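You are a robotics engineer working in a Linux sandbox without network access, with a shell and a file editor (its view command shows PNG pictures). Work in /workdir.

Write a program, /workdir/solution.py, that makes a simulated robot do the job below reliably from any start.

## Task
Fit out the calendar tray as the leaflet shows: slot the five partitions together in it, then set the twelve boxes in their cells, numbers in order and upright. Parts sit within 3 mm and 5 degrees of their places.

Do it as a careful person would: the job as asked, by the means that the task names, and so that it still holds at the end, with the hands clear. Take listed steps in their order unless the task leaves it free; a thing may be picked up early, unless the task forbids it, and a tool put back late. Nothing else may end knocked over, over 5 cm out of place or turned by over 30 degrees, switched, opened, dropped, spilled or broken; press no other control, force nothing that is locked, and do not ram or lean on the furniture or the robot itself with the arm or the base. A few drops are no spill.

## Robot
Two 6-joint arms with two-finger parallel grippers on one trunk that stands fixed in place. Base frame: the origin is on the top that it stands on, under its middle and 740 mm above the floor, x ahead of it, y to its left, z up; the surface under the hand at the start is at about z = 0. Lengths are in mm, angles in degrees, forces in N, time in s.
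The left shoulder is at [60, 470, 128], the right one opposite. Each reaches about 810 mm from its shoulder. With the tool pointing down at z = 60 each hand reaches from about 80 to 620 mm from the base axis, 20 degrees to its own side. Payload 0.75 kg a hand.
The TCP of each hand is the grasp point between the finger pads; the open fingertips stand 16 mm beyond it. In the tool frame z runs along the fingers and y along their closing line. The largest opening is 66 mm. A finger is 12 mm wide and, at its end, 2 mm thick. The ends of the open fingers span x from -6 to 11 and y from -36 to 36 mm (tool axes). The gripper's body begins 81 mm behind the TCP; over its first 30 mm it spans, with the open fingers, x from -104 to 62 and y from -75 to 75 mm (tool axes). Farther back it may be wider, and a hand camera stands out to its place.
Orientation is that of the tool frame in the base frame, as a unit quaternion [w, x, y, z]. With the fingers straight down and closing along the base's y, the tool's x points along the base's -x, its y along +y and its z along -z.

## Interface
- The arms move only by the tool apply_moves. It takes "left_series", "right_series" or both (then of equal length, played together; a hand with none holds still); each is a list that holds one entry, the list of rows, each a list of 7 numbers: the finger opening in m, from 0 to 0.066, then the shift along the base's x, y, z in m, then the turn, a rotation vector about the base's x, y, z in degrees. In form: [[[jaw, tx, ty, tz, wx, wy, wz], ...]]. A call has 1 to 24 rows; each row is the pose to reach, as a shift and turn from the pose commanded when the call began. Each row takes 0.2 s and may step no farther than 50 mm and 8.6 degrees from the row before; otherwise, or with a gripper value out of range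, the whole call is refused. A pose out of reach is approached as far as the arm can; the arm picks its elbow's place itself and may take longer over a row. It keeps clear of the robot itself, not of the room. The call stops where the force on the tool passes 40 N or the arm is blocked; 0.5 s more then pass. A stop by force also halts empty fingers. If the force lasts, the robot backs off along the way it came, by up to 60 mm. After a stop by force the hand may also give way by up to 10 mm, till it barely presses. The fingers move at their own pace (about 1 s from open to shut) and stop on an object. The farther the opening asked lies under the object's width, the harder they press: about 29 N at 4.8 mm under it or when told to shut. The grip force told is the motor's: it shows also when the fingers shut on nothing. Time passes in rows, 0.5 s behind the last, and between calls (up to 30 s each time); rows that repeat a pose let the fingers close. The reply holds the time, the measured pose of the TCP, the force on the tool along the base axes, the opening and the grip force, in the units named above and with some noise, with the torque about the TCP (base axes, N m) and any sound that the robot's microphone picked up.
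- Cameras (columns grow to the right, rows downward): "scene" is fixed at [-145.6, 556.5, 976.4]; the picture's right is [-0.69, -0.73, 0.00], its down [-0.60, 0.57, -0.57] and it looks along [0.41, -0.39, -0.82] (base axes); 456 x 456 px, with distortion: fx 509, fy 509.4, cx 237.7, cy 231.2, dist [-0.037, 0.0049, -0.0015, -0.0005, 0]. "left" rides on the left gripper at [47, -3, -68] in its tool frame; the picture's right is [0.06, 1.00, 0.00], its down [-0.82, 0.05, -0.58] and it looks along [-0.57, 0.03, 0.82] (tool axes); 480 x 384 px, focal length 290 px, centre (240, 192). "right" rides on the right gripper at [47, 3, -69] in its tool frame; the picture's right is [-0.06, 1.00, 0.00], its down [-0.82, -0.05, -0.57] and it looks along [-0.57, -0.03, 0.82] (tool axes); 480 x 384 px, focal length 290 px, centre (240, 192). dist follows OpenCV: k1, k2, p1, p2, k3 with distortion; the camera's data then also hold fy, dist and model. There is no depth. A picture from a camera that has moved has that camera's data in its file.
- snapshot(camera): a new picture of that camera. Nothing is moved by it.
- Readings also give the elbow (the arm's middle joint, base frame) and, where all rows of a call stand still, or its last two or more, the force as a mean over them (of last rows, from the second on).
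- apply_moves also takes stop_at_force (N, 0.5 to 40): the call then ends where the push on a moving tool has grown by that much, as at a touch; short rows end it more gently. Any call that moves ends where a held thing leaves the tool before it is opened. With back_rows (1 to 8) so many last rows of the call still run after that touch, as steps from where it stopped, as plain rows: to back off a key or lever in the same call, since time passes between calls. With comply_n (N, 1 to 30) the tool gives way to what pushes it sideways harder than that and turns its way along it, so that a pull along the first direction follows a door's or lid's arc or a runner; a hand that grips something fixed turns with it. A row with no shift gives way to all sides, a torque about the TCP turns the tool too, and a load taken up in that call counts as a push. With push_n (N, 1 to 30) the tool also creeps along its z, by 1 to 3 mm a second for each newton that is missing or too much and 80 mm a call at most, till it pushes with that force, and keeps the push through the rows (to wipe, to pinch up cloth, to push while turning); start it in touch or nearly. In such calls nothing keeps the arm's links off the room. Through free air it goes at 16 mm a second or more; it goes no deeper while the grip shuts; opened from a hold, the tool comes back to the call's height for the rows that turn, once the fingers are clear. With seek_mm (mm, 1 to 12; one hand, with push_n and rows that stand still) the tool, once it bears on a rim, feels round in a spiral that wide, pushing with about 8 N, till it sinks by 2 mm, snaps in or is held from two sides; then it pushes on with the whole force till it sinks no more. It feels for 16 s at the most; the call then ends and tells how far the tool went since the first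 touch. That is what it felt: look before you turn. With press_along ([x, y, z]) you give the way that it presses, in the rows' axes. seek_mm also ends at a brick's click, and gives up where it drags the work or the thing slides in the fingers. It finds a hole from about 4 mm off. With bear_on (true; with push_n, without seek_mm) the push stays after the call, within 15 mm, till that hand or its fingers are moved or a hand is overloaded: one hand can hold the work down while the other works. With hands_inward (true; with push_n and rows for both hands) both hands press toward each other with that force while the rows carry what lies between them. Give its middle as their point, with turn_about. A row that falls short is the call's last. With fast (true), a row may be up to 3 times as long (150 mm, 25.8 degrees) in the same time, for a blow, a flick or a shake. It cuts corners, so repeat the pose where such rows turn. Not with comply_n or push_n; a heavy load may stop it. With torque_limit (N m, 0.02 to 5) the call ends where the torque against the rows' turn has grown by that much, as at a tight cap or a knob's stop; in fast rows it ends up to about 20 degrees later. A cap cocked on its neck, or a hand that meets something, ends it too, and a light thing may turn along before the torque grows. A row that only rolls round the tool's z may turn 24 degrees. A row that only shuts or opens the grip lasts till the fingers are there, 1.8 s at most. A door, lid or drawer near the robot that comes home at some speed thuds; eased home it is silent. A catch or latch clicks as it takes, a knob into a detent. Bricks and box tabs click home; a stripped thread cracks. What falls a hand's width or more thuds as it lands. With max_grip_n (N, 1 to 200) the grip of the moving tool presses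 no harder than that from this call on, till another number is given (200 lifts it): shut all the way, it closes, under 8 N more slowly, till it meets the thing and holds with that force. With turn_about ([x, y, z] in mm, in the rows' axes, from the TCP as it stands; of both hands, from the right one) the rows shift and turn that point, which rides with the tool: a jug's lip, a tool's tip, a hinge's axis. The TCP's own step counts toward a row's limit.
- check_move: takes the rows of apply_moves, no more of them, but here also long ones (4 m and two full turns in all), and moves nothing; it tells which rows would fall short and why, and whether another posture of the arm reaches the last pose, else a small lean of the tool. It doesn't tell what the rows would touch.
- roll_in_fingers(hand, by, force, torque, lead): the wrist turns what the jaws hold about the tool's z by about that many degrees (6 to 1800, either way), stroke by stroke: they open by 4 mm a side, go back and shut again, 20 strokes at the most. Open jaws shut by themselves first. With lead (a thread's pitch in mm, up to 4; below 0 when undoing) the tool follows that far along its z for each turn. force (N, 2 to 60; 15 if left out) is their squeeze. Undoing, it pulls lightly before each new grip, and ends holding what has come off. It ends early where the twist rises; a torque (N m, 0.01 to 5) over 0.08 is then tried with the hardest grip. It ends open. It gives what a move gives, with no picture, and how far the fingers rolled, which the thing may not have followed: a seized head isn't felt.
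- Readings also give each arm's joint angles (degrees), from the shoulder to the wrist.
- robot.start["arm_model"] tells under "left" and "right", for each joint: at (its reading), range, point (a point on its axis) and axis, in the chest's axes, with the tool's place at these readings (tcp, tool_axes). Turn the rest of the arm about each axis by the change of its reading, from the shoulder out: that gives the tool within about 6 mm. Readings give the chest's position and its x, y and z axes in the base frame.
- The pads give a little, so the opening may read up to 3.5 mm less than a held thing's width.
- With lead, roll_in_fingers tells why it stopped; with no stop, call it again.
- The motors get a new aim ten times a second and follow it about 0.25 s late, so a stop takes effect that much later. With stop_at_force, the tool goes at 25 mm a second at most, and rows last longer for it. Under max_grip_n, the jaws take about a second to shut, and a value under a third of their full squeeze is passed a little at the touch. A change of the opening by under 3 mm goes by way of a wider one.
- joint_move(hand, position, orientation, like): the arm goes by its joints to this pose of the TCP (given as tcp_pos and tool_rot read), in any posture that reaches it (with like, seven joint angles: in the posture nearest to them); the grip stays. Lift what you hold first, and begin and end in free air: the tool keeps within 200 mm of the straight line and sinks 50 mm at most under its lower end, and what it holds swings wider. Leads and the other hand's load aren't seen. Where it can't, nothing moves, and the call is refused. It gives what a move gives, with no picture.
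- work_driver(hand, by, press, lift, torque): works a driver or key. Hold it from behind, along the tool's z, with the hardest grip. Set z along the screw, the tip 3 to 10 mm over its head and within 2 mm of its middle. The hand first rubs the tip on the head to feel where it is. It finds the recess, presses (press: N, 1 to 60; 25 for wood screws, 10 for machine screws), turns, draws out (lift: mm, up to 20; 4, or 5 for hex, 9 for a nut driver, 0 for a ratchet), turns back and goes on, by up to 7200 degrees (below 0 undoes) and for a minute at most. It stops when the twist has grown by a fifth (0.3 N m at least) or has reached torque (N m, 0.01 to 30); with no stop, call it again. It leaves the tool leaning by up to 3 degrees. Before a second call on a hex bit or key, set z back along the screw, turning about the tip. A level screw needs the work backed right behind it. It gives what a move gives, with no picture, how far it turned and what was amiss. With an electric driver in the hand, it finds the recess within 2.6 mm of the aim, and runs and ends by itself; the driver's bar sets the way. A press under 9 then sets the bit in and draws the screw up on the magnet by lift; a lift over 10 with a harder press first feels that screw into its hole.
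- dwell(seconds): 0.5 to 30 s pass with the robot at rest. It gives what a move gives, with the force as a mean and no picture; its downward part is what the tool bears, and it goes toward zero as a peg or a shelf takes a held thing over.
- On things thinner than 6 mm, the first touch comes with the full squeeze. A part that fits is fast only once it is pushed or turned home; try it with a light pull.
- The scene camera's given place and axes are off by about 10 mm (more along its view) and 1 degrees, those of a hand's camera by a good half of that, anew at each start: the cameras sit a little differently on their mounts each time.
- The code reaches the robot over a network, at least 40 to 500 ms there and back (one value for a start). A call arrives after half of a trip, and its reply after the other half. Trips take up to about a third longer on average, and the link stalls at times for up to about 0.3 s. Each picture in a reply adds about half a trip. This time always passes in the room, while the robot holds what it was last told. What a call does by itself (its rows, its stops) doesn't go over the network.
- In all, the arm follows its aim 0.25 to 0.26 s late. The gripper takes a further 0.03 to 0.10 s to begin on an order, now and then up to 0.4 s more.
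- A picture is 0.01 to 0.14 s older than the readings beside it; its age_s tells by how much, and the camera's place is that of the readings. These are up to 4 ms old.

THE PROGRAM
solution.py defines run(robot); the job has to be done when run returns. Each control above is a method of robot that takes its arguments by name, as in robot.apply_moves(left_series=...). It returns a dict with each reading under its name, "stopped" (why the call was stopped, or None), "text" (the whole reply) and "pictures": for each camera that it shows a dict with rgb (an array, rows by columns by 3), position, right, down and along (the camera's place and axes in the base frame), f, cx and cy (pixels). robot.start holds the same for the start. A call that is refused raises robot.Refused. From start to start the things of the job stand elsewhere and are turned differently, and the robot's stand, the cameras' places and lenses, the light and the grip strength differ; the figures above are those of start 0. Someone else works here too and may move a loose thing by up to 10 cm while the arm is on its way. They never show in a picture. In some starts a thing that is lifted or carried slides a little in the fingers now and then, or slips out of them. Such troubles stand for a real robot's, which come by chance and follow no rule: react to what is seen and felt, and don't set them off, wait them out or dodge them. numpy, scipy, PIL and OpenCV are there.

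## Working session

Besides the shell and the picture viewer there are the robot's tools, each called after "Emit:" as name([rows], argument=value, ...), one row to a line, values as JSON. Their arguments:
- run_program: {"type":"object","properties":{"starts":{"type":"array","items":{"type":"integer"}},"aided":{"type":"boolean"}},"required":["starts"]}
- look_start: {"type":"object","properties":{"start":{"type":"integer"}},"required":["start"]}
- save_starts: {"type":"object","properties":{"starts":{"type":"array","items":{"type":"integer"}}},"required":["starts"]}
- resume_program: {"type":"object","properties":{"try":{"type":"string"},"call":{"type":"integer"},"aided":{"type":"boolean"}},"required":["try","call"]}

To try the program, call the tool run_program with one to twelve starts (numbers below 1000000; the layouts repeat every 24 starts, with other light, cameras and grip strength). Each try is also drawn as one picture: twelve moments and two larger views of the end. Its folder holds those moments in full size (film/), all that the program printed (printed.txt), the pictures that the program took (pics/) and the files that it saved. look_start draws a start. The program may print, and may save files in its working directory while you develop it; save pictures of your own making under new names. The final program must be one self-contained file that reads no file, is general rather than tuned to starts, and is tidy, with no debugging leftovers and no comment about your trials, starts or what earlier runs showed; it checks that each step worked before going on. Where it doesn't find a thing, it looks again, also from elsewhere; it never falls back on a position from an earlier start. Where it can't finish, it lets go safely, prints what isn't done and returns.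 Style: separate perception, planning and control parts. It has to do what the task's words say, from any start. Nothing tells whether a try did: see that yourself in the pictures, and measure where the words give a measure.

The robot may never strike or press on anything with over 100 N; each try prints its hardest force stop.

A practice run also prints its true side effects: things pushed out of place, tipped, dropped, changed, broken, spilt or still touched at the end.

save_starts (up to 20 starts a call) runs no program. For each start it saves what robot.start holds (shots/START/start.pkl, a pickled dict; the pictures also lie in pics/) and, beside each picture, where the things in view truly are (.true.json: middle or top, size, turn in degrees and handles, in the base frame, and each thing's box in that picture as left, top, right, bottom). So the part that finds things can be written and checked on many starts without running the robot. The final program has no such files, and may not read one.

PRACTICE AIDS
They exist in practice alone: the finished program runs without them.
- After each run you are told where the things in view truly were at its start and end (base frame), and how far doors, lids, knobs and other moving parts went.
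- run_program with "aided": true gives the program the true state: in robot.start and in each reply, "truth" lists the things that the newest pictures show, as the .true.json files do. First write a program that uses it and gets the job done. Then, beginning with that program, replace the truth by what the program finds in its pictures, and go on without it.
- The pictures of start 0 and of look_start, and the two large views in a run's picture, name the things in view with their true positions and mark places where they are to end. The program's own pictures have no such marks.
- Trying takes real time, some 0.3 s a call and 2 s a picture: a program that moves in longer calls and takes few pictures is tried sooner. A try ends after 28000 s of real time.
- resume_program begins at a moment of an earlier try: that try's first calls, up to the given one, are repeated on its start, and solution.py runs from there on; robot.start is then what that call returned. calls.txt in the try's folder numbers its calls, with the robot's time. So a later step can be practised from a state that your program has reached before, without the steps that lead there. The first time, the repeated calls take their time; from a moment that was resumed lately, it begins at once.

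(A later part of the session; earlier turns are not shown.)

View /workdir/view/t5019.png

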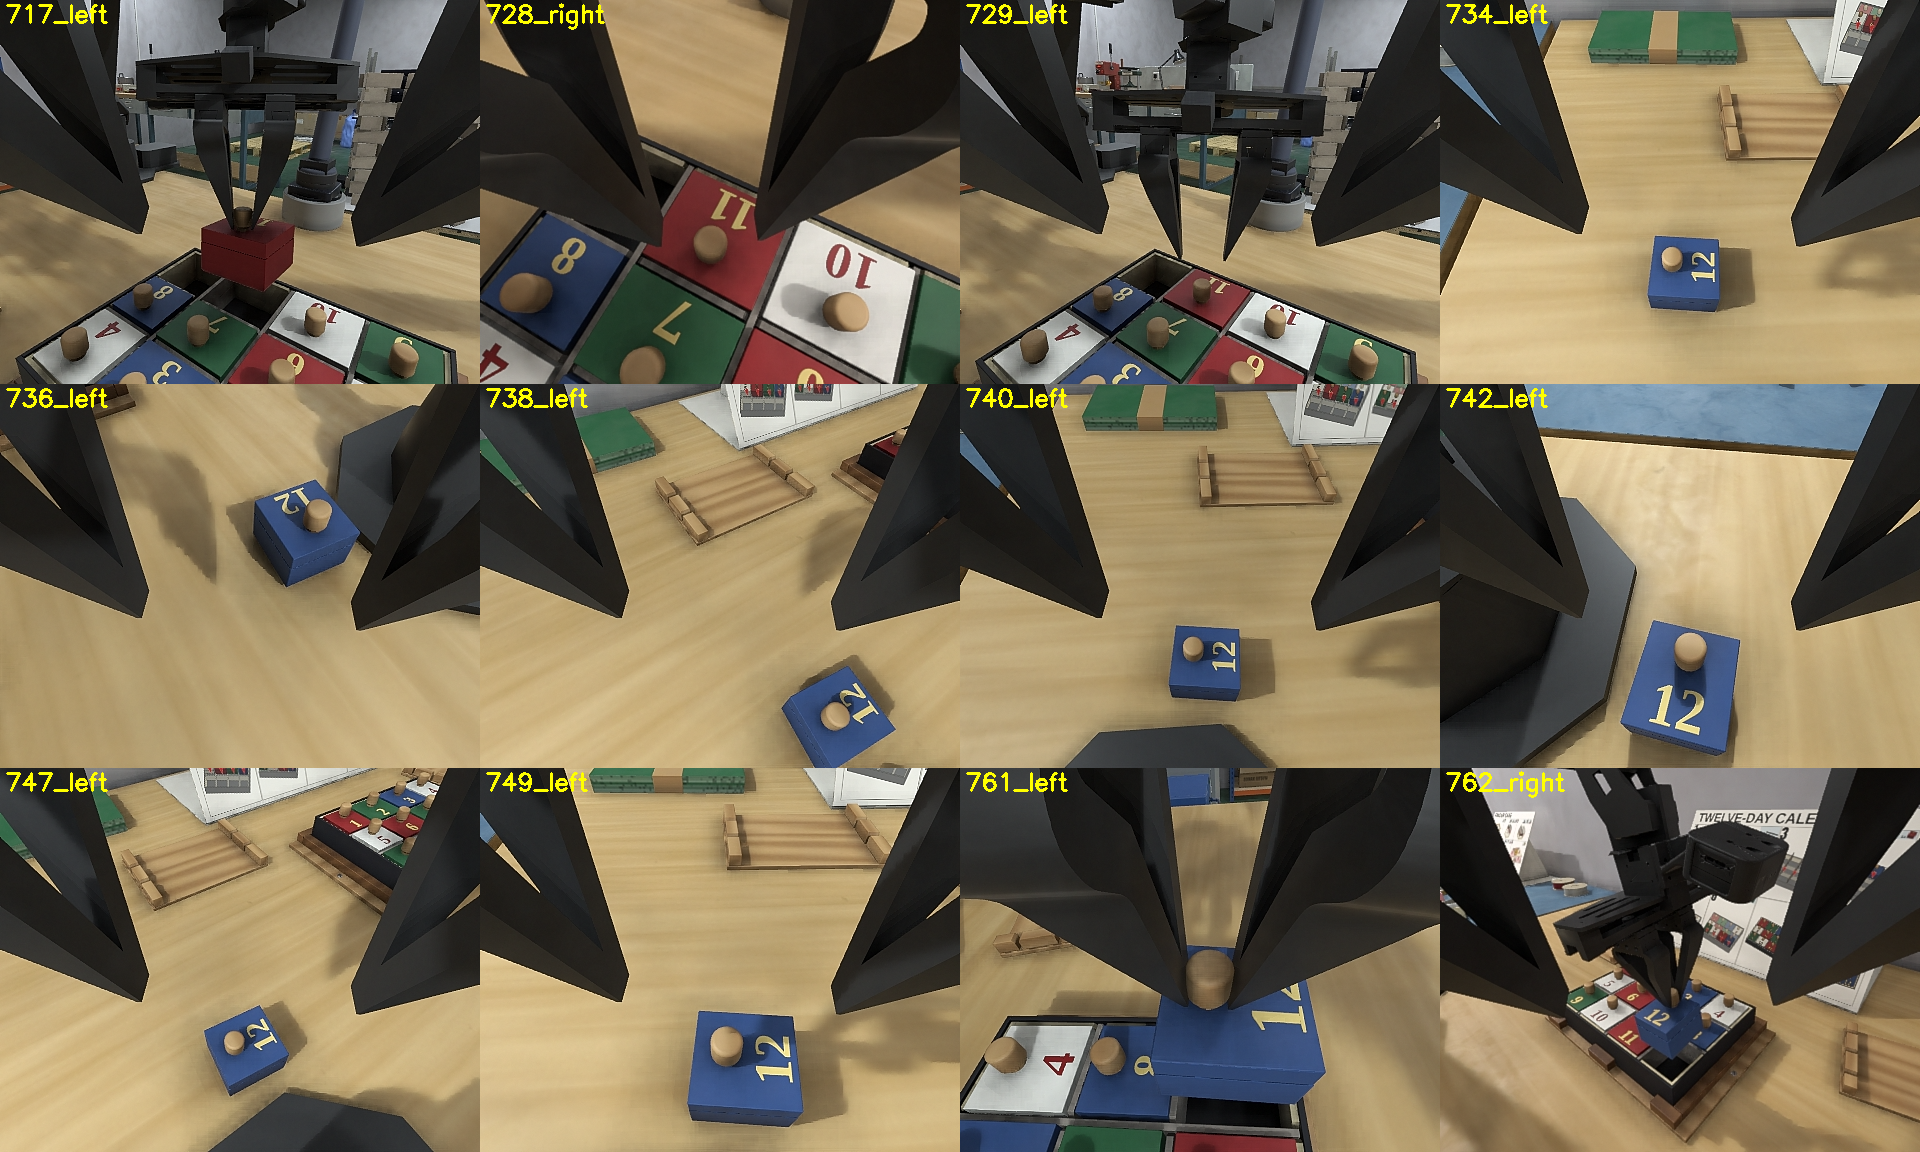

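Emit:
run_program(starts=[5028,5029,5030,5031,5032,5033,5034,5035,5036,5037,5038,5039], aided=false)

```text
start 5028: the program ran to its end; ended at 1353 s after 615 calls; force stops 0; side effects: none; picture: runs/037_start5028/film.png
truly, at the start (base frame, mm): long partition middle [479.0, 295.0, 21.0], turned -91.0 degrees; long partition middle [515.0, 294.0, 21.0], turned -91.0 degrees; short partition middle [399.0, -335.0, 21.0], turned -66.0 degrees; short partition middle [431.0, -320.0, 21.0], turned -66.0 degrees; short partition middle [464.0, -306.0, 21.0], turned -66.0 degrees; number one box middle [461.0, -485.0, 26.0], turned 45.0 degrees; number two box middle [343.0, 416.0, 26.0], turned 89.0 degrees; number three box middle [201.0, -334.0, 26.0], turned 26.0 degrees; number four box middle [315.0, -511.0, 26.0], turned -37.0 degrees; number five box middle [475.0, -29.0, 26.0], turned 6.0 degrees; number six box middle [83.0, -164.0, 26.0], turned -76.0 degrees; number seven box middle [110.0, 136.0, 26.0], turned -46.0 degrees; number eight box middle [191.0, 204.0, 26.0], turned -113.0 degrees; number nine box middle [127.0, -30.0, 26.0], turned 41.0 degrees; number ten box middle [336.0, 186.0, 26.0], turned -59.0 degrees; number eleven box middle [308.0, -300.0, 26.0], turned 10.0 degrees
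truly, at the end (base frame, mm): long partition middle [301.0, -29.0, 26.0], turned 90.0 degrees; long partition middle [348.0, -29.0, 26.0], turned 90.0 degrees; short partition middle [325.0, -88.0, 26.0], turned 180.0 degrees; short partition middle [324.0, -30.0, 26.0], turned -180.0 degrees; short partition middle [325.0, 30.0, 26.0], turned 180.0 degrees; number one box middle [375.0, 54.0, 36.0], turned -90.0 degrees; number two box middle [375.0, 0.0, 36.0], turned -90.0 degrees; number three box middle [375.0, -58.0, 36.0], turned -90.0 degrees; number four box middle [375.0, -113.0, 36.0], turned -90.0 degrees; number five box middle [324.0, 54.0, 36.0], turned -90.0 degrees; number six box middle [325.0, 0.0, 36.0], turned -90.0 degrees; number seven box middle [326.0, -59.0, 36.0], turned -90.0 degrees; number eight box middle [325.0, -113.0, 36.0], turned -90.0 degrees; number nine box middle [275.0, 55.0, 36.0], turned -89.0 degrees; number ten box middle [275.0, 1.0, 36.0], turned -90.0 degrees; number eleven box middle [276.0, -59.0, 36.0], turned -90.0 degrees
The tray is fitted out.

start 5029: the program ran to its end; ended at 1101 s after 525 calls; force stops 0; side effects: none; picture: runs/037_start5029/film.png
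truly, at the start (base frame, mm): long partition middle [427.0, 233.0, 21.0], turned -85.0 degrees; long partition middle [463.0, 236.0, 21.0], turned -85.0 degrees; short partition middle [437.0, -326.0, 21.0], turned -106.0 degrees; short partition middle [472.0, -336.0, 21.0], turned -106.0 degrees; short partition middle [506.0, -346.0, 21.0], turned -106.0 degrees; number one box middle [305.0, -503.0, 26.0], turned -122.0 degrees; number two box middle [260.0, 346.0, 26.0], turned -174.0 degrees; number three box middle [475.0, -88.0, 26.0], turned -127.0 degrees; number four box middle [178.0, -142.0, 26.0], turned -45.0 degrees; number five box middle [77.0, 106.0, 26.0], turned 66.0 degrees; number six box middle [252.0, -286.0, 26.0], turned -163.0 degrees; number seven box middle [279.0, 208.0, 26.0], turned 161.0 degrees; number eight box middle [465.0, 30.0, 26.0], turned 37.0 degrees; number nine box middle [333.0, -337.0, 26.0], turned 58.0 degrees; number ten box middle [165.0, 342.0, 26.0], turned -156.0 degrees; number eleven box middle [119.0, -279.0, 26.0], turned 16.0 degrees
truly, at the end (base frame, mm): long partition middle [301.0, -31.0, 26.0], turned 90.0 degrees; long partition middle [348.0, -30.0, 26.0], turned 90.0 degrees; short partition middle [438.0, -326.0, 21.0], turned -107.0 degrees; short partition middle [325.0, 28.0, 26.0], turned -180.0 degrees; short partition middle [324.0, -30.0, 26.0], turned 180.0 degrees; number one box middle [305.0, -503.0, 26.0], turned -122.0 degrees; number two box middle [260.0, 346.0, 26.0], turned -174.0 degrees; number three box middle [475.0, -88.0, 26.0], turned -127.0 degrees; number four box middle [178.0, -142.0, 26.0], turned -45.0 degrees; number five box middle [77.0, 106.0, 26.0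], turned 66.0 degrees; number six box middle [252.0, -286.0, 26.0], turned -163.0 degrees; number seven box middle [279.0, 208.0, 26.0], turned 161.0 degrees; number eight box middle [465.0, 30.0, 26.0], turned 37.0 degrees; number nine box middle [333.0, -337.0, 26.0], turned 58.0 degrees; number ten box middle [165.0, 342.0, 26.0], turned -156.0 degrees; number eleven box middle [119.0, -279.0, 26.0], turned 16.0 degrees
short partition: it isn't to be seen
short partition: it isn't to be seen
short partition: it isn't to be seen
short partition: it isn't to be seen
short partition: it isn't to be seen
short partition: it isn't to be seen
short partition: it isn't to be seen
short partition: it isn't to be seen
short partition: it isn't to be seen
short partition: it isn't to be seen
short partition: it isn't to be seen
short partition: it isn't to be seen
short partition: it isn't to be seen
short partition: it isn't to be seen
short partition: it isn't to be seen
short partition: it isn't to be seen
short partition: it isn't to be seen
short partition: it isn't to be seen
Not done: short partition, box 1, box 2, box 3, box 4, box 5, box 6, box 7, box 8, box 9, box 10, box 11, box 12.

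start 5030: the program ran to its end; ended at 1351 s after 611 calls; force stops 0; side effects: none; picture: runs/037_start5030/film.png
truly, at the start (base frame, mm): long partition middle [405.0, 285.0, 21.0], turned -89.0 degrees; long partition middle [441.0, 286.0, 21.0], turned -89.0 degrees; short partition middle [424.0, -279.0, 21.0], turned -86.0 degrees; short partition middle [460.0, -276.0, 21.0], turned -86.0 degrees; short partition middle [496.0, -274.0, 21.0], turned -86.0 degrees; number one box middle [275.0, -496.0, 26.0], turned 71.0 degrees; number two box middle [172.0, 30.0, 26.0], turned 64.0 degrees; number three box middle [257.0, -240.0, 26.0], turned -109.0 degrees; number four box middle [506.0, -475.0, 26.0], turned 90.0 degrees; number five box middle [46.0, 153.0, 26.0], turned 127.0 degrees; number six box middle [178.0, -267.0, 26.0], turned -79.0 degrees; number seven box middle [267.0, 206.0, 26.0], turned -109.0 degrees; number eight box middle [468.0, 6.0, 26.0], turned -116.0 degrees; number nine box middle [265.0, -354.0, 26.0], turned 80.0 degrees; number ten box middle [73.0, 284.0, 26.0], turned -159.0 degrees; number eleven box middle [351.0, -369.0, 26.0], turned 5.0 degrees
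truly, at the end (base frame, mm): long partition middle [301.0, -30.0, 26.0], turned 90.0 degrees; long partition middle [348.0, -30.0, 26.0], turned 90.0 degrees; short partition middle [324.0, 29.0, 26.0], turned -180.0 degrees; short partition middle [324.0, -30.0, 26.0], turned -180.0 degrees; short partition middle [324.0, -89.0, 26.0], turned -180.0 degrees; number one box middle [375.0, 53.0, 36.0], turned -90.0 degrees; number two box middle [374.0, 0.0, 36.0], turned -90.0 degrees; number three box middle [374.0, -60.0, 36.0], turned -90.0 degrees; number four box middle [374.0, -113.0, 36.0], turned -90.0 degrees; number five box middle [325.0, 53.0, 36.0], turned -90.0 degrees; number six box middle [325.0, 0.0, 36.0], turned -90.0 degrees; number seven box middle [326.0, -60.0, 36.0], turned -90.0 degrees; number eight box middle [323.0, -113.0, 36.0], turned -90.0 degrees; number nine box middle [275.0, 54.0, 36.0], turned -90.0 degrees; number ten box middle [275.0, 0.0, 36.0], turned -90.0 degrees; number eleven box middle [276.0, -59.0, 36.0], turned -90.0 degrees
box 3: it isn't where it was
The tray is fitted out.

start 5031: the program ran to its end; ended at 1277 s after 668 calls; force stops 0; side effects: none; picture: runs/037_start5031/film.png
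truly, at the start (base frame, mm): long partition middle [413.0, 360.0, 21.0], turned -101.0 degrees; long partition middle [449.0, 354.0, 21.0], turned -101.0 degrees; short partition middle [407.0, -222.0, 21.0], turned -76.0 degrees; short partition middle [442.0, -213.0, 21.0], turned -76.0 degrees; short partition middle [477.0, -204.0, 21.0], turned -76.0 degrees; number one box middle [93.0, -222.0, 26.0], turned 122.0 degrees; number two box middle [482.0, 128.0, 26.0], turned -84.0 degrees; number three box middle [270.0, -374.0, 26.0], turned 39.0 degrees; number four box middle [473.0, 41.0, 26.0], turned -47.0 degrees; number five box middle [131.0, 295.0, 26.0], turned 69.0 degrees; number six box middle [307.0, -192.0, 26.0], turned 22.0 degrees; number seven box middle [282.0, 363.0, 26.0], turned 48.0 degrees; number eight box middle [161.0, 87.0, 26.0], turned 20.0 degrees; number nine box middle [142.0, -2.0, 26.0], turned -157.0 degrees; number ten box middle [290.0, 460.0, 26.0], turned 124.0 degrees; number eleven box middle [364.0, -361.0, 26.0], turned -179.0 degrees
truly, at the end (base frame, mm): long partition middle [349.0, 70.0, 26.0], turned 90.0 degrees; long partition middle [302.0, 70.0, 26.0], turned 90.0 degrees; short partition middle [325.0, 129.0, 26.0], turned -180.0 degrees; short partition middle [326.0, 70.0, 26.0], turned -180.0 degrees; short partition middle [325.0, 11.0, 26.0], turned -180.0 degrees; number one box middle [375.0, 154.0, 36.0], turned -90.0 degrees; number two box middle [376.0, 99.0, 36.0], turned -90.0 degrees; number three box middle [376.0, 41.0, 36.0], turned -90.0 degrees; number four box middle [376.0, -13.0, 36.0], turned -90.0 degrees; number five box middle [326.0, 153.0, 36.0], turned -90.0 degrees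; number six box middle [325.0, 99.0, 36.0], turned -90.0 degrees; number seven box middle [326.0, 41.0, 36.0], turned -90.0 degrees; number eight box middle [326.0, -13.0, 36.0], turned -90.0 degrees; number nine box middle [276.0, 153.0, 36.0], turned -90.0 degrees; number ten box middle [276.0, 99.0, 36.0], turned -90.0 degrees; number eleven box middle [276.0, 40.0, 36.0], turned -90.0 degrees
The tray is fitted out.

start 5032: the program ran to its end; ended at 1299 s after 657 calls; force stops 0; side effects: none; picture: runs/037_start5032/film.png
truly, at the start (base frame, mm): long partition middle [439.0, 309.0, 21.0], turned -90.0 degrees; long partition middle [475.0, 309.0, 21.0], turned -90.0 degrees; short partition middle [415.0, -276.0, 21.0], turned -85.0 degrees; short partition middle [451.0, -273.0, 21.0], turned -85.0 degrees; short partition middle [487.0, -270.0, 21.0], turned -85.0 degrees; number one box middle [61.0, -126.0, 26.0], turned -30.0 degrees; number two box middle [226.0, 450.0, 26.0], turned -18.0 degrees; number three box middle [415.0, -441.0, 26.0], turned 69.0 degrees; number four box middle [156.0, 49.0, 26.0], turned -164.0 degrees; number five box middle [340.0, 251.0, 26.0], turned -60.0 degrees; number six box middle [259.0, -437.0, 26.0], turned -169.0 degrees; number seven box middle [344.0, 364.0, 26.0], turned -89.0 degrees; number eight box middle [169.0, 243.0, 26.0], turned 100.0 degrees; number nine box middle [156.0, -90.0, 26.0], turned -145.0 degrees; number ten box middle [82.0, 258.0, 26.0], turned 29.0 degrees; number eleven box middle [307.0, -304.0, 26.0], turned -178.0 degrees
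truly, at the end (base frame, mm): long partition middle [300.0, 21.0, 26.0], turned 90.0 degrees; long partition middle [348.0, 21.0, 26.0], turned 90.0 degrees; short partition middle [324.0, 80.0, 26.0], turned 180.0 degrees; short partition middle [324.0, 21.0, 26.0], turned 180.0 degrees; short partition middle [324.0, -38.0, 26.0], turned 180.0 degrees; number one box middle [374.0, 104.0, 36.0], turned -90.0 degrees; number two box middle [374.0, 50.0, 36.0], turned -90.0 degrees; number three box middle [375.0, -9.0, 36.0], turned -90.0 degrees; number four box middle [375.0, -63.0, 36.0], turned -90.0 degrees; number five box middle [325.0, 105.0, 36.0], turned -91.0 degrees; number six box middle [323.0, 50.0, 36.0], turned -90.0 degrees; number seven box middle [324.0, -9.0, 36.0], turned -90.0 degrees; number eight box middle [325.0, -63.0, 36.0], turned -90.0 degrees; number nine box middle [274.0, 105.0, 36.0], turned -90.0 degrees; number ten box middle [274.0, 51.0, 36.0], turned -90.0 degrees; number eleven box middle [274.0, -9.0, 36.0], turned -90.0 degrees
box 5: it isn't in the fingers
box 5: the move was stopped: stopped in row 9 (left hand): the held thing left the tool; the commanded pose is now the measured one
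The tray is fitted out.

start 5033: the program ran to its end; ended at 1483 s after 668 calls; force stops 0; side effects: none; picture: runs/037_start5033/film.png
truly, at the start (base frame, mm): long partition middle [419.0, 395.0, 21.0], turned -108.0 degrees; long partition middle [454.0, 384.0, 21.0], turned -108.0 degrees; short partition middle [379.0, -192.0, 21.0], turned -89.0 degrees; short partition middle [415.0, -192.0, 21.0], turned -89.0 degrees; short partition middle [451.0, -191.0, 21.0], turned -89.0 degrees; number one box middle [474.0, 14.0, 26.0], turned 9.0 degrees; number two box middle [247.0, 260.0, 26.0], turned 7.0 degrees; number three box middle [166.0, -320.0, 26.0], turned -121.0 degrees; number four box middle [563.0, -193.0, 26.0], turned 77.0 degrees; number five box middle [187.0, 85.0, 26.0], turned 32.0 degrees; number six box middle [338.0, -329.0, 26.0], turned -95.0 degrees; number seven box middle [326.0, 541.0, 26.0], turned 179.0 degrees; number eight box middle [147.0, 201.0, 26.0], turned -37.0 degrees; number nine box middle [149.0, 12.0, 26.0], turned 1.0 degrees; number ten box middle [185.0, 332.0, 26.0], turned -179.0 degrees; number eleven box middle [106.0, -186.0, 26.0], turned 141.0 degrees
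truly, at the end (base frame, mm): long partition middle [348.0, 71.0, 26.0], turned 90.0 degrees; long partition middle [301.0, 71.0, 26.0], turned 90.0 degrees; short partition middle [325.0, 130.0, 26.0], turned 180.0 degrees; short partition middle [325.0, 71.0, 26.0], turned 180.0 degrees; short partition middle [324.0, 12.0, 26.0], turned 180.0 degrees; number one box middle [374.0, 154.0, 36.0], turned -90.0 degrees; number two box middle [374.0, 100.0, 36.0], turned -90.0 degrees; number three box middle [375.0, 41.0, 36.0], turned -90.0 degrees; number four box middle [374.0, -12.0, 36.0], turned -90.0 degrees; number five box middle [325.0, 154.0, 36.0], turned -90.0 degrees; number six box middle [326.0, 100.0, 36.0], turned -90.0 degrees; number seven box middle [325.0, 42.0, 36.0], turned -90.0 degrees; number eight box middle [324.0, -13.0, 36.0], turned -89.0 degrees; number nine box middle [276.0, 154.0, 36.0], turned -90.0 degrees; number ten box middle [275.0, 101.0, 36.0], turned -90.0 degrees; number eleven box middle [274.0, 42.0, 36.0], turned -90.0 degrees
The tray is fitted out.

start 5034: the program ran to its end; ended at 1191 s after 602 calls; force stops 0; side effects: none; picture: runs/037_start5034/film.png
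truly, at the start (base frame, mm): long partition middle [354.0, 172.0, 21.0], turned -69.0 degrees; long partition middle [387.0, 185.0, 21.0], turned -69.0 degrees; short partition middle [325.0, -366.0, 21.0], turned -91.0 degrees; short partition middle [361.0, -367.0, 21.0], turned -91.0 degrees; short partition middle [397.0, -368.0, 21.0], turned -91.0 degrees; number one box middle [135.0, -171.0, 26.0], turned 162.0 degrees; number two box middle [96.0, -37.0, 26.0], turned -98.0 degrees; number three box middle [418.0, -107.0, 26.0], turned 61.0 degrees; number four box middle [251.0, -321.0, 26.0], turned 113.0 degrees; number five box middle [256.0, 370.0, 26.0], turned 160.0 degrees; number six box middle [57.0, -206.0, 26.0], turned 79.0 degrees; number seven box middle [123.0, 270.0, 26.0], turned 127.0 degrees; number eight box middle [89.0, 95.0, 26.0], turned 53.0 degrees; number nine box middle [135.0, -334.0, 26.0], turned -170.0 degrees; number ten box middle [235.0, 249.0, 26.0], turned -161.0 degrees; number eleven box middle [213.0, -503.0, 26.0], turned 33.0 degrees
truly, at the end (base frame, mm): long partition middle [252.0, -80.0, 26.0], turned 90.0 degrees; long partition middle [298.0, -80.0, 26.0], turned 90.0 degrees; short partition middle [275.0, -138.0, 26.0], turned -180.0 degrees; short partition middle [275.0, -79.0, 26.0], turned 180.0 degrees; short partition middle [275.0, -21.0, 26.0], turned 180.0 degrees; number one box middle [325.0, 5.0, 36.0], turned -90.0 degrees; number two box middle [325.0, -50.0, 36.0], turned -90.0 degrees; number three box middle [326.0, -109.0, 36.0], turned -90.0 degrees; number four box middle [324.0, -163.0, 36.0], turned -90.0 degrees; number five box middle [275.0, 3.0, 36.0], turned -90.0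 degrees; number six box middle [275.0, -50.0, 36.0], turned -90.0 degrees; number seven box middle [276.0, -109.0, 36.0], turned -90.0 degrees; number eight box middle [276.0, -163.0, 36.0], turned -90.0 degrees; number nine box middle [225.0, 4.0, 36.0], turned -90.0 degrees; number ten box middle [226.0, -51.0, 36.0], turned -90.0 degrees; number eleven box middle [226.0, -110.0, 36.0], turned -90.0 degrees
box 11: something is in the way
The tray is fitted out.

start 5035: the program ran to its end; ended at 1219 s after 621 calls; force stops 0; side effects: none; picture: runs/037_start5035/film.png
truly, at the start (base frame, mm): long partition middle [381.0, 235.0, 21.0], turned -89.0 degrees; long partition middle [417.0, 236.0, 21.0], turned -89.0 degrees; short partition middle [388.0, -326.0, 21.0], turned -92.0 degrees; short partition middle [424.0, -327.0, 21.0], turned -92.0 degrees; short partition middle [460.0, -328.0, 21.0], turned -92.0 degrees; number one box middle [312.0, -225.0, 26.0], turned -165.0 degrees; number two box middle [60.0, 246.0, 26.0], turned 150.0 degrees; number three box middle [260.0, -324.0, 26.0], turned 74.0 degrees; number four box middle [148.0, -332.0, 26.0], turned 16.0 degrees; number five box middle [88.0, -24.0, 26.0], turned -119.0 degrees; number six box middle [213.0, -410.0, 26.0], turned -96.0 degrees; number seven box middle [128.0, 136.0, 26.0], turned 21.0 degrees; number eight box middle [215.0, 337.0, 26.0], turned 110.0 degrees; number nine box middle [130.0, -213.0, 26.0], turned 3.0 degrees; number ten box middle [189.0, 244.0, 26.0], turned -133.0 degrees; number eleven box middle [348.0, -516.0, 26.0], turned 16.0 degrees
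truly, at the end (base frame, mm): long partition middle [251.0, -29.0, 26.0], turned 90.0 degrees; long partition middle [298.0, -29.0, 26.0], turned 90.0 degrees; short partition middle [274.0, -88.0, 26.0], turned 180.0 degrees; short partition middle [274.0, 30.0, 26.0], turned -180.0 degrees; short partition middle [274.0, -29.0, 26.0], turned -180.0 degrees; number one box middle [324.0, 54.0, 36.0], turned -90.0 degrees; number two box middle [324.0, 1.0, 36.0], turned -90.0 degrees; number three box middle [323.0, -59.0, 36.0], turned -90.0 degrees; number four box middle [323.0, -113.0, 36.0], turned -90.0 degrees; number five box middle [275.0, 55.0, 36.0], turned -90.0 degrees; number six box middle [275.0, 1.0, 36.0], turned -90.0 degrees; number seven box middle [274.0, -59.0, 36.0], turned -90.0 degrees; number eight box middle [274.0, -112.0, 36.0], turned -90.0 degrees; number nine box middle [223.0, 54.0, 36.0], turned -90.0 degrees; number ten box middle [225.0, 2.0, 36.0], turned -90.0 degrees; number eleven box middle [225.0, -57.0, 36.0], turned -90.0 degrees
The tray is fitted out.

start 5036: the program ran to its end; ended at 1427 s after 626 calls; force stops 0; side effects: none; picture: runs/037_start5036/film.png
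truly, at the start (base frame, mm): long partition middle [386.0, 307.0, 21.0], turned -94.0 degrees; long partition middle [422.0, 305.0, 21.0], turned -94.0 degrees; short partition middle [379.0, -250.0, 21.0], turned -90.0 degrees; short partition middle [415.0, -250.0, 21.0], turned -90.0 degrees; short partition middle [451.0, -250.0, 21.0], turned -90.0 degrees; number one box middle [161.0, -322.0, 26.0], turned -45.0 degrees; number two box middle [475.0, 472.0, 26.0], turned -135.0 degrees; number three box middle [426.0, -119.0, 26.0], turned -69.0 degrees; number four box middle [116.0, -72.0, 26.0], turned -69.0 degrees; number five box middle [112.0, 48.0, 26.0], turned 155.0 degrees; number six box middle [68.0, -168.0, 26.0], turned -33.0 degrees; number seven box middle [405.0, 112.0, 26.0], turned 102.0 degrees; number eight box middle [55.0, 131.0, 26.0], turned 131.0 degrees; number nine box middle [252.0, -177.0, 26.0], turned -159.0 degrees; number ten box middle [216.0, 259.0, 26.0], turned -93.0 degrees; number eleven box middle [353.0, -391.0, 26.0], turned 161.0 degrees
truly, at the end (base frame, mm): long partition middle [298.0, 20.0, 26.0], turned 90.0 degrees; long partition middle [251.0, 20.0, 26.0], turned 90.0 degrees; short partition middle [274.0, 79.0, 26.0], turned 180.0 degrees; short partition middle [274.0, 21.0, 26.0], turned 180.0 degrees; short partition middle [274.0, -39.0, 26.0], turned -180.0 degrees; number one box middle [324.0, 104.0, 36.0], turned -90.0 degrees; number two box middle [325.0, 50.0, 36.0], turned -90.0 degrees; number three box middle [324.0, -10.0, 36.0], turned -90.0 degrees; number four box middle [324.0, -63.0, 36.0], turned -90.0 degrees; number five box middle [274.0, 104.0, 36.0], turned -90.0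 degrees; number six box middle [273.0, 49.0, 36.0], turned -90.0 degrees; number seven box middle [274.0, -9.0, 36.0], turned -90.0 degrees; number eight box middle [274.0, -63.0, 36.0], turned -90.0 degrees; number nine box middle [225.0, 103.0, 36.0], turned -90.0 degrees; number ten box middle [224.0, 50.0, 36.0], turned -90.0 degrees; number eleven box middle [224.0, -9.0, 36.0], turned -90.0 degrees
The tray is fitted out.

start 5037: the program ran to its end; ended at 1411 s after 683 calls; force stops 0; side effects: none; picture: runs/037_start5037/film.png
truly, at the start (base frame, mm): long partition middle [458.0, 409.0, 21.0], turned -98.0 degrees; long partition middle [493.0, 404.0, 21.0], turned -98.0 degrees; short partition middle [411.0, -202.0, 21.0], turned -95.0 degrees; short partition middle [447.0, -205.0, 21.0], turned -95.0 degrees; short partition middle [483.0, -208.0, 21.0], turned -95.0 degrees; number one box middle [178.0, 9.0, 26.0], turned -156.0 degrees; number two box middle [110.0, 189.0, 26.0], turned 110.0 degrees; number three box middle [166.0, -185.0, 26.0], turned 180.0 degrees; number four box middle [474.0, -24.0, 26.0], turned 120.0 degrees; number five box middle [282.0, 388.0, 26.0], turned 153.0 degrees; number six box middle [145.0, -273.0, 26.0], turned 110.0 degrees; number seven box middle [351.0, 599.0, 26.0], turned -174.0 degrees; number eight box middle [479.0, 138.0, 26.0], turned 84.0 degrees; number nine box middle [406.0, -450.0, 26.0], turned -170.0 degrees; number ten box middle [255.0, 293.0, 26.0], turned -145.0 degrees; number eleven box middle [293.0, -176.0, 26.0], turned 147.0 degrees
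truly, at the end (base frame, mm): long partition middle [301.0, 71.0, 26.0], turned 90.0 degrees; long partition middle [348.0, 71.0, 26.0], turned 90.0 degrees; short partition middle [324.0, 130.0, 26.0], turned -180.0 degrees; short partition middle [324.0, 71.0, 26.0], turned -180.0 degrees; short partition middle [324.0, 12.0, 26.0], turned 180.0 degrees; number one box middle [373.0, 154.0, 36.0], turned -90.0 degrees; number two box middle [374.0, 101.0, 36.0], turned -90.0 degrees; number three box middle [375.0, 41.0, 36.0], turned -90.0 degrees; number four box middle [375.0, -13.0, 36.0], turned -90.0 degrees; number five box middle [324.0, 155.0, 36.0], turned -90.0 degrees; number six box middle [324.0, 101.0, 36.0], turned -90.0 degrees; number seven box middle [324.0, 42.0, 36.0], turned -90.0 degrees; number eight box middle [325.0, -12.0, 36.0], turned -90.0 degrees; number nine box middle [274.0, 155.0, 36.0], turned -90.0 degrees; number ten box middle [275.0, 101.0, 36.0], turned -90.0 degrees; number eleven box middle [274.0, 41.0, 36.0], turned -90.0 degrees
The tray is fitted out.

start 5038: the program ran to its end; ended at 1439 s after 626 calls; force stops 0; side effects: none; picture: runs/037_start5038/film.png
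truly, at the start (base frame, mm): long partition middle [478.0, 288.0, 21.0], turned -90.0 degrees; long partition middle [514.0, 288.0, 21.0], turned -90.0 degrees; short partition middle [404.0, -275.0, 21.0], turned -92.0 degrees; short partition middle [440.0, -276.0, 21.0], turned -92.0 degrees; short partition middle [476.0, -277.0, 21.0], turned -92.0 degrees; number one box middle [332.0, -448.0, 26.0], turned 178.0 degrees; number two box middle [122.0, -6.0, 26.0], turned 125.0 degrees; number three box middle [185.0, -301.0, 26.0], turned -49.0 degrees; number four box middle [478.0, -3.0, 26.0], turned -47.0 degrees; number five box middle [347.0, 199.0, 26.0], turned -45.0 degrees; number six box middle [416.0, -465.0, 26.0], turned 134.0 degrees; number seven box middle [203.0, 323.0, 26.0], turned 70.0 degrees; number eight box middle [187.0, 168.0, 26.0], turned -13.0 degrees; number nine box middle [287.0, -231.0, 26.0], turned -129.0 degrees; number ten box middle [367.0, 301.0, 26.0], turned -19.0 degrees; number eleven box middle [250.0, -429.0, 26.0], turned 177.0 degrees
truly, at the end (base frame, mm): long partition middle [301.0, -31.0, 26.0], turned 90.0 degrees; long partition middle [348.0, -30.0, 26.0], turned 90.0 degrees; short partition middle [324.0, 29.0, 26.0], turned -180.0 degrees; short partition middle [325.0, -31.0, 26.0], turned -180.0 degrees; short partition middle [325.0, -89.0, 26.0], turned -180.0 degrees; number one box middle [375.0, 53.0, 36.0], turned -90.0 degrees; number two box middle [375.0, -1.0, 36.0], turned -90.0 degrees; number three box middle [374.0, -60.0, 36.0], turned -90.0 degrees; number four box middle [375.0, -114.0, 36.0], turned -90.0 degrees; number five box middle [325.0, 53.0, 36.0], turned -90.0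 degrees; number six box middle [324.0, -1.0, 36.0], turned -90.0 degrees; number seven box middle [324.0, -60.0, 36.0], turned -90.0 degrees; number eight box middle [325.0, -114.0, 36.0], turned -90.0 degrees; number nine box middle [275.0, 53.0, 36.0], turned -90.0 degrees; number ten box middle [276.0, 0.0, 36.0], turned -90.0 degrees; number eleven box middle [276.0, -60.0, 36.0], turned -90.0 degrees
The tray is fitted out.

start 5039: the program ran to its end; ended at 1371 s after 653 calls; force stops 0; side effects: none; picture: runs/037_start5039/film.png
truly, at the start (base frame, mm): long partition middle [425.0, 244.0, 21.0], turned -106.0 degrees; long partition middle [460.0, 234.0, 21.0], turned -106.0 degrees; short partition middle [423.0, -309.0, 21.0], turned -86.0 degrees; short partition middle [459.0, -306.0, 21.0], turned -86.0 degrees; short partition middle [495.0, -304.0, 21.0], turned -86.0 degrees; number one box middle [176.0, -188.0, 26.0], turned 143.0 degrees; number two box middle [279.0, 245.0, 26.0], turned 127.0 degrees; number three box middle [336.0, -244.0, 26.0], turned -92.0 degrees; number four box middle [475.0, 45.0, 26.0], turned -56.0 degrees; number five box middle [174.0, 213.0, 26.0], turned -54.0 degrees; number six box middle [209.0, -301.0, 26.0], turned -163.0 degrees; number seven box middle [159.0, 56.0, 26.0], turned 81.0 degrees; number eight box middle [267.0, 389.0, 26.0], turned -126.0 degrees; number nine box middle [343.0, -406.0, 26.0], turned -57.0 degrees; number ten box middle [104.0, 328.0, 26.0], turned -36.0 degrees; number eleven box middle [195.0, -404.0, 26.0], turned -159.0 degrees
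truly, at the end (base frame, mm): long partition middle [301.0, -29.0, 26.0], turned 90.0 degrees; long partition middle [348.0, -29.0, 26.0], turned 90.0 degrees; short partition middle [324.0, 29.0, 26.0], turned -180.0 degrees; short partition middle [324.0, -29.0, 26.0], turned -180.0 degrees; short partition middle [324.0, -88.0, 26.0], turned -180.0 degrees; number one box middle [375.0, 54.0, 36.0], turned -90.0 degrees; number two box middle [374.0, 1.0, 36.0], turned -90.0 degrees; number three box middle [374.0, -59.0, 36.0], turned -90.0 degrees; number four box middle [375.0, -113.0, 36.0], turned -90.0 degrees; number five box middle [324.0, 54.0, 36.0], turned -90.0 degrees; number six box middle [325.0, 0.0, 36.0], turned -90.0 degrees; number seven box middle [324.0, -59.0, 36.0], turned -90.0 degrees; number eight box middle [324.0, -112.0, 36.0], turned -90.0 degrees; number nine box middle [274.0, 54.0, 36.0], turned -90.0 degrees; number ten box middle [275.0, 0.0, 36.0], turned -90.0 degrees; number eleven box middle [274.0, -58.0, 36.0], turned -90.0 degrees
The tray is fitted out.
```

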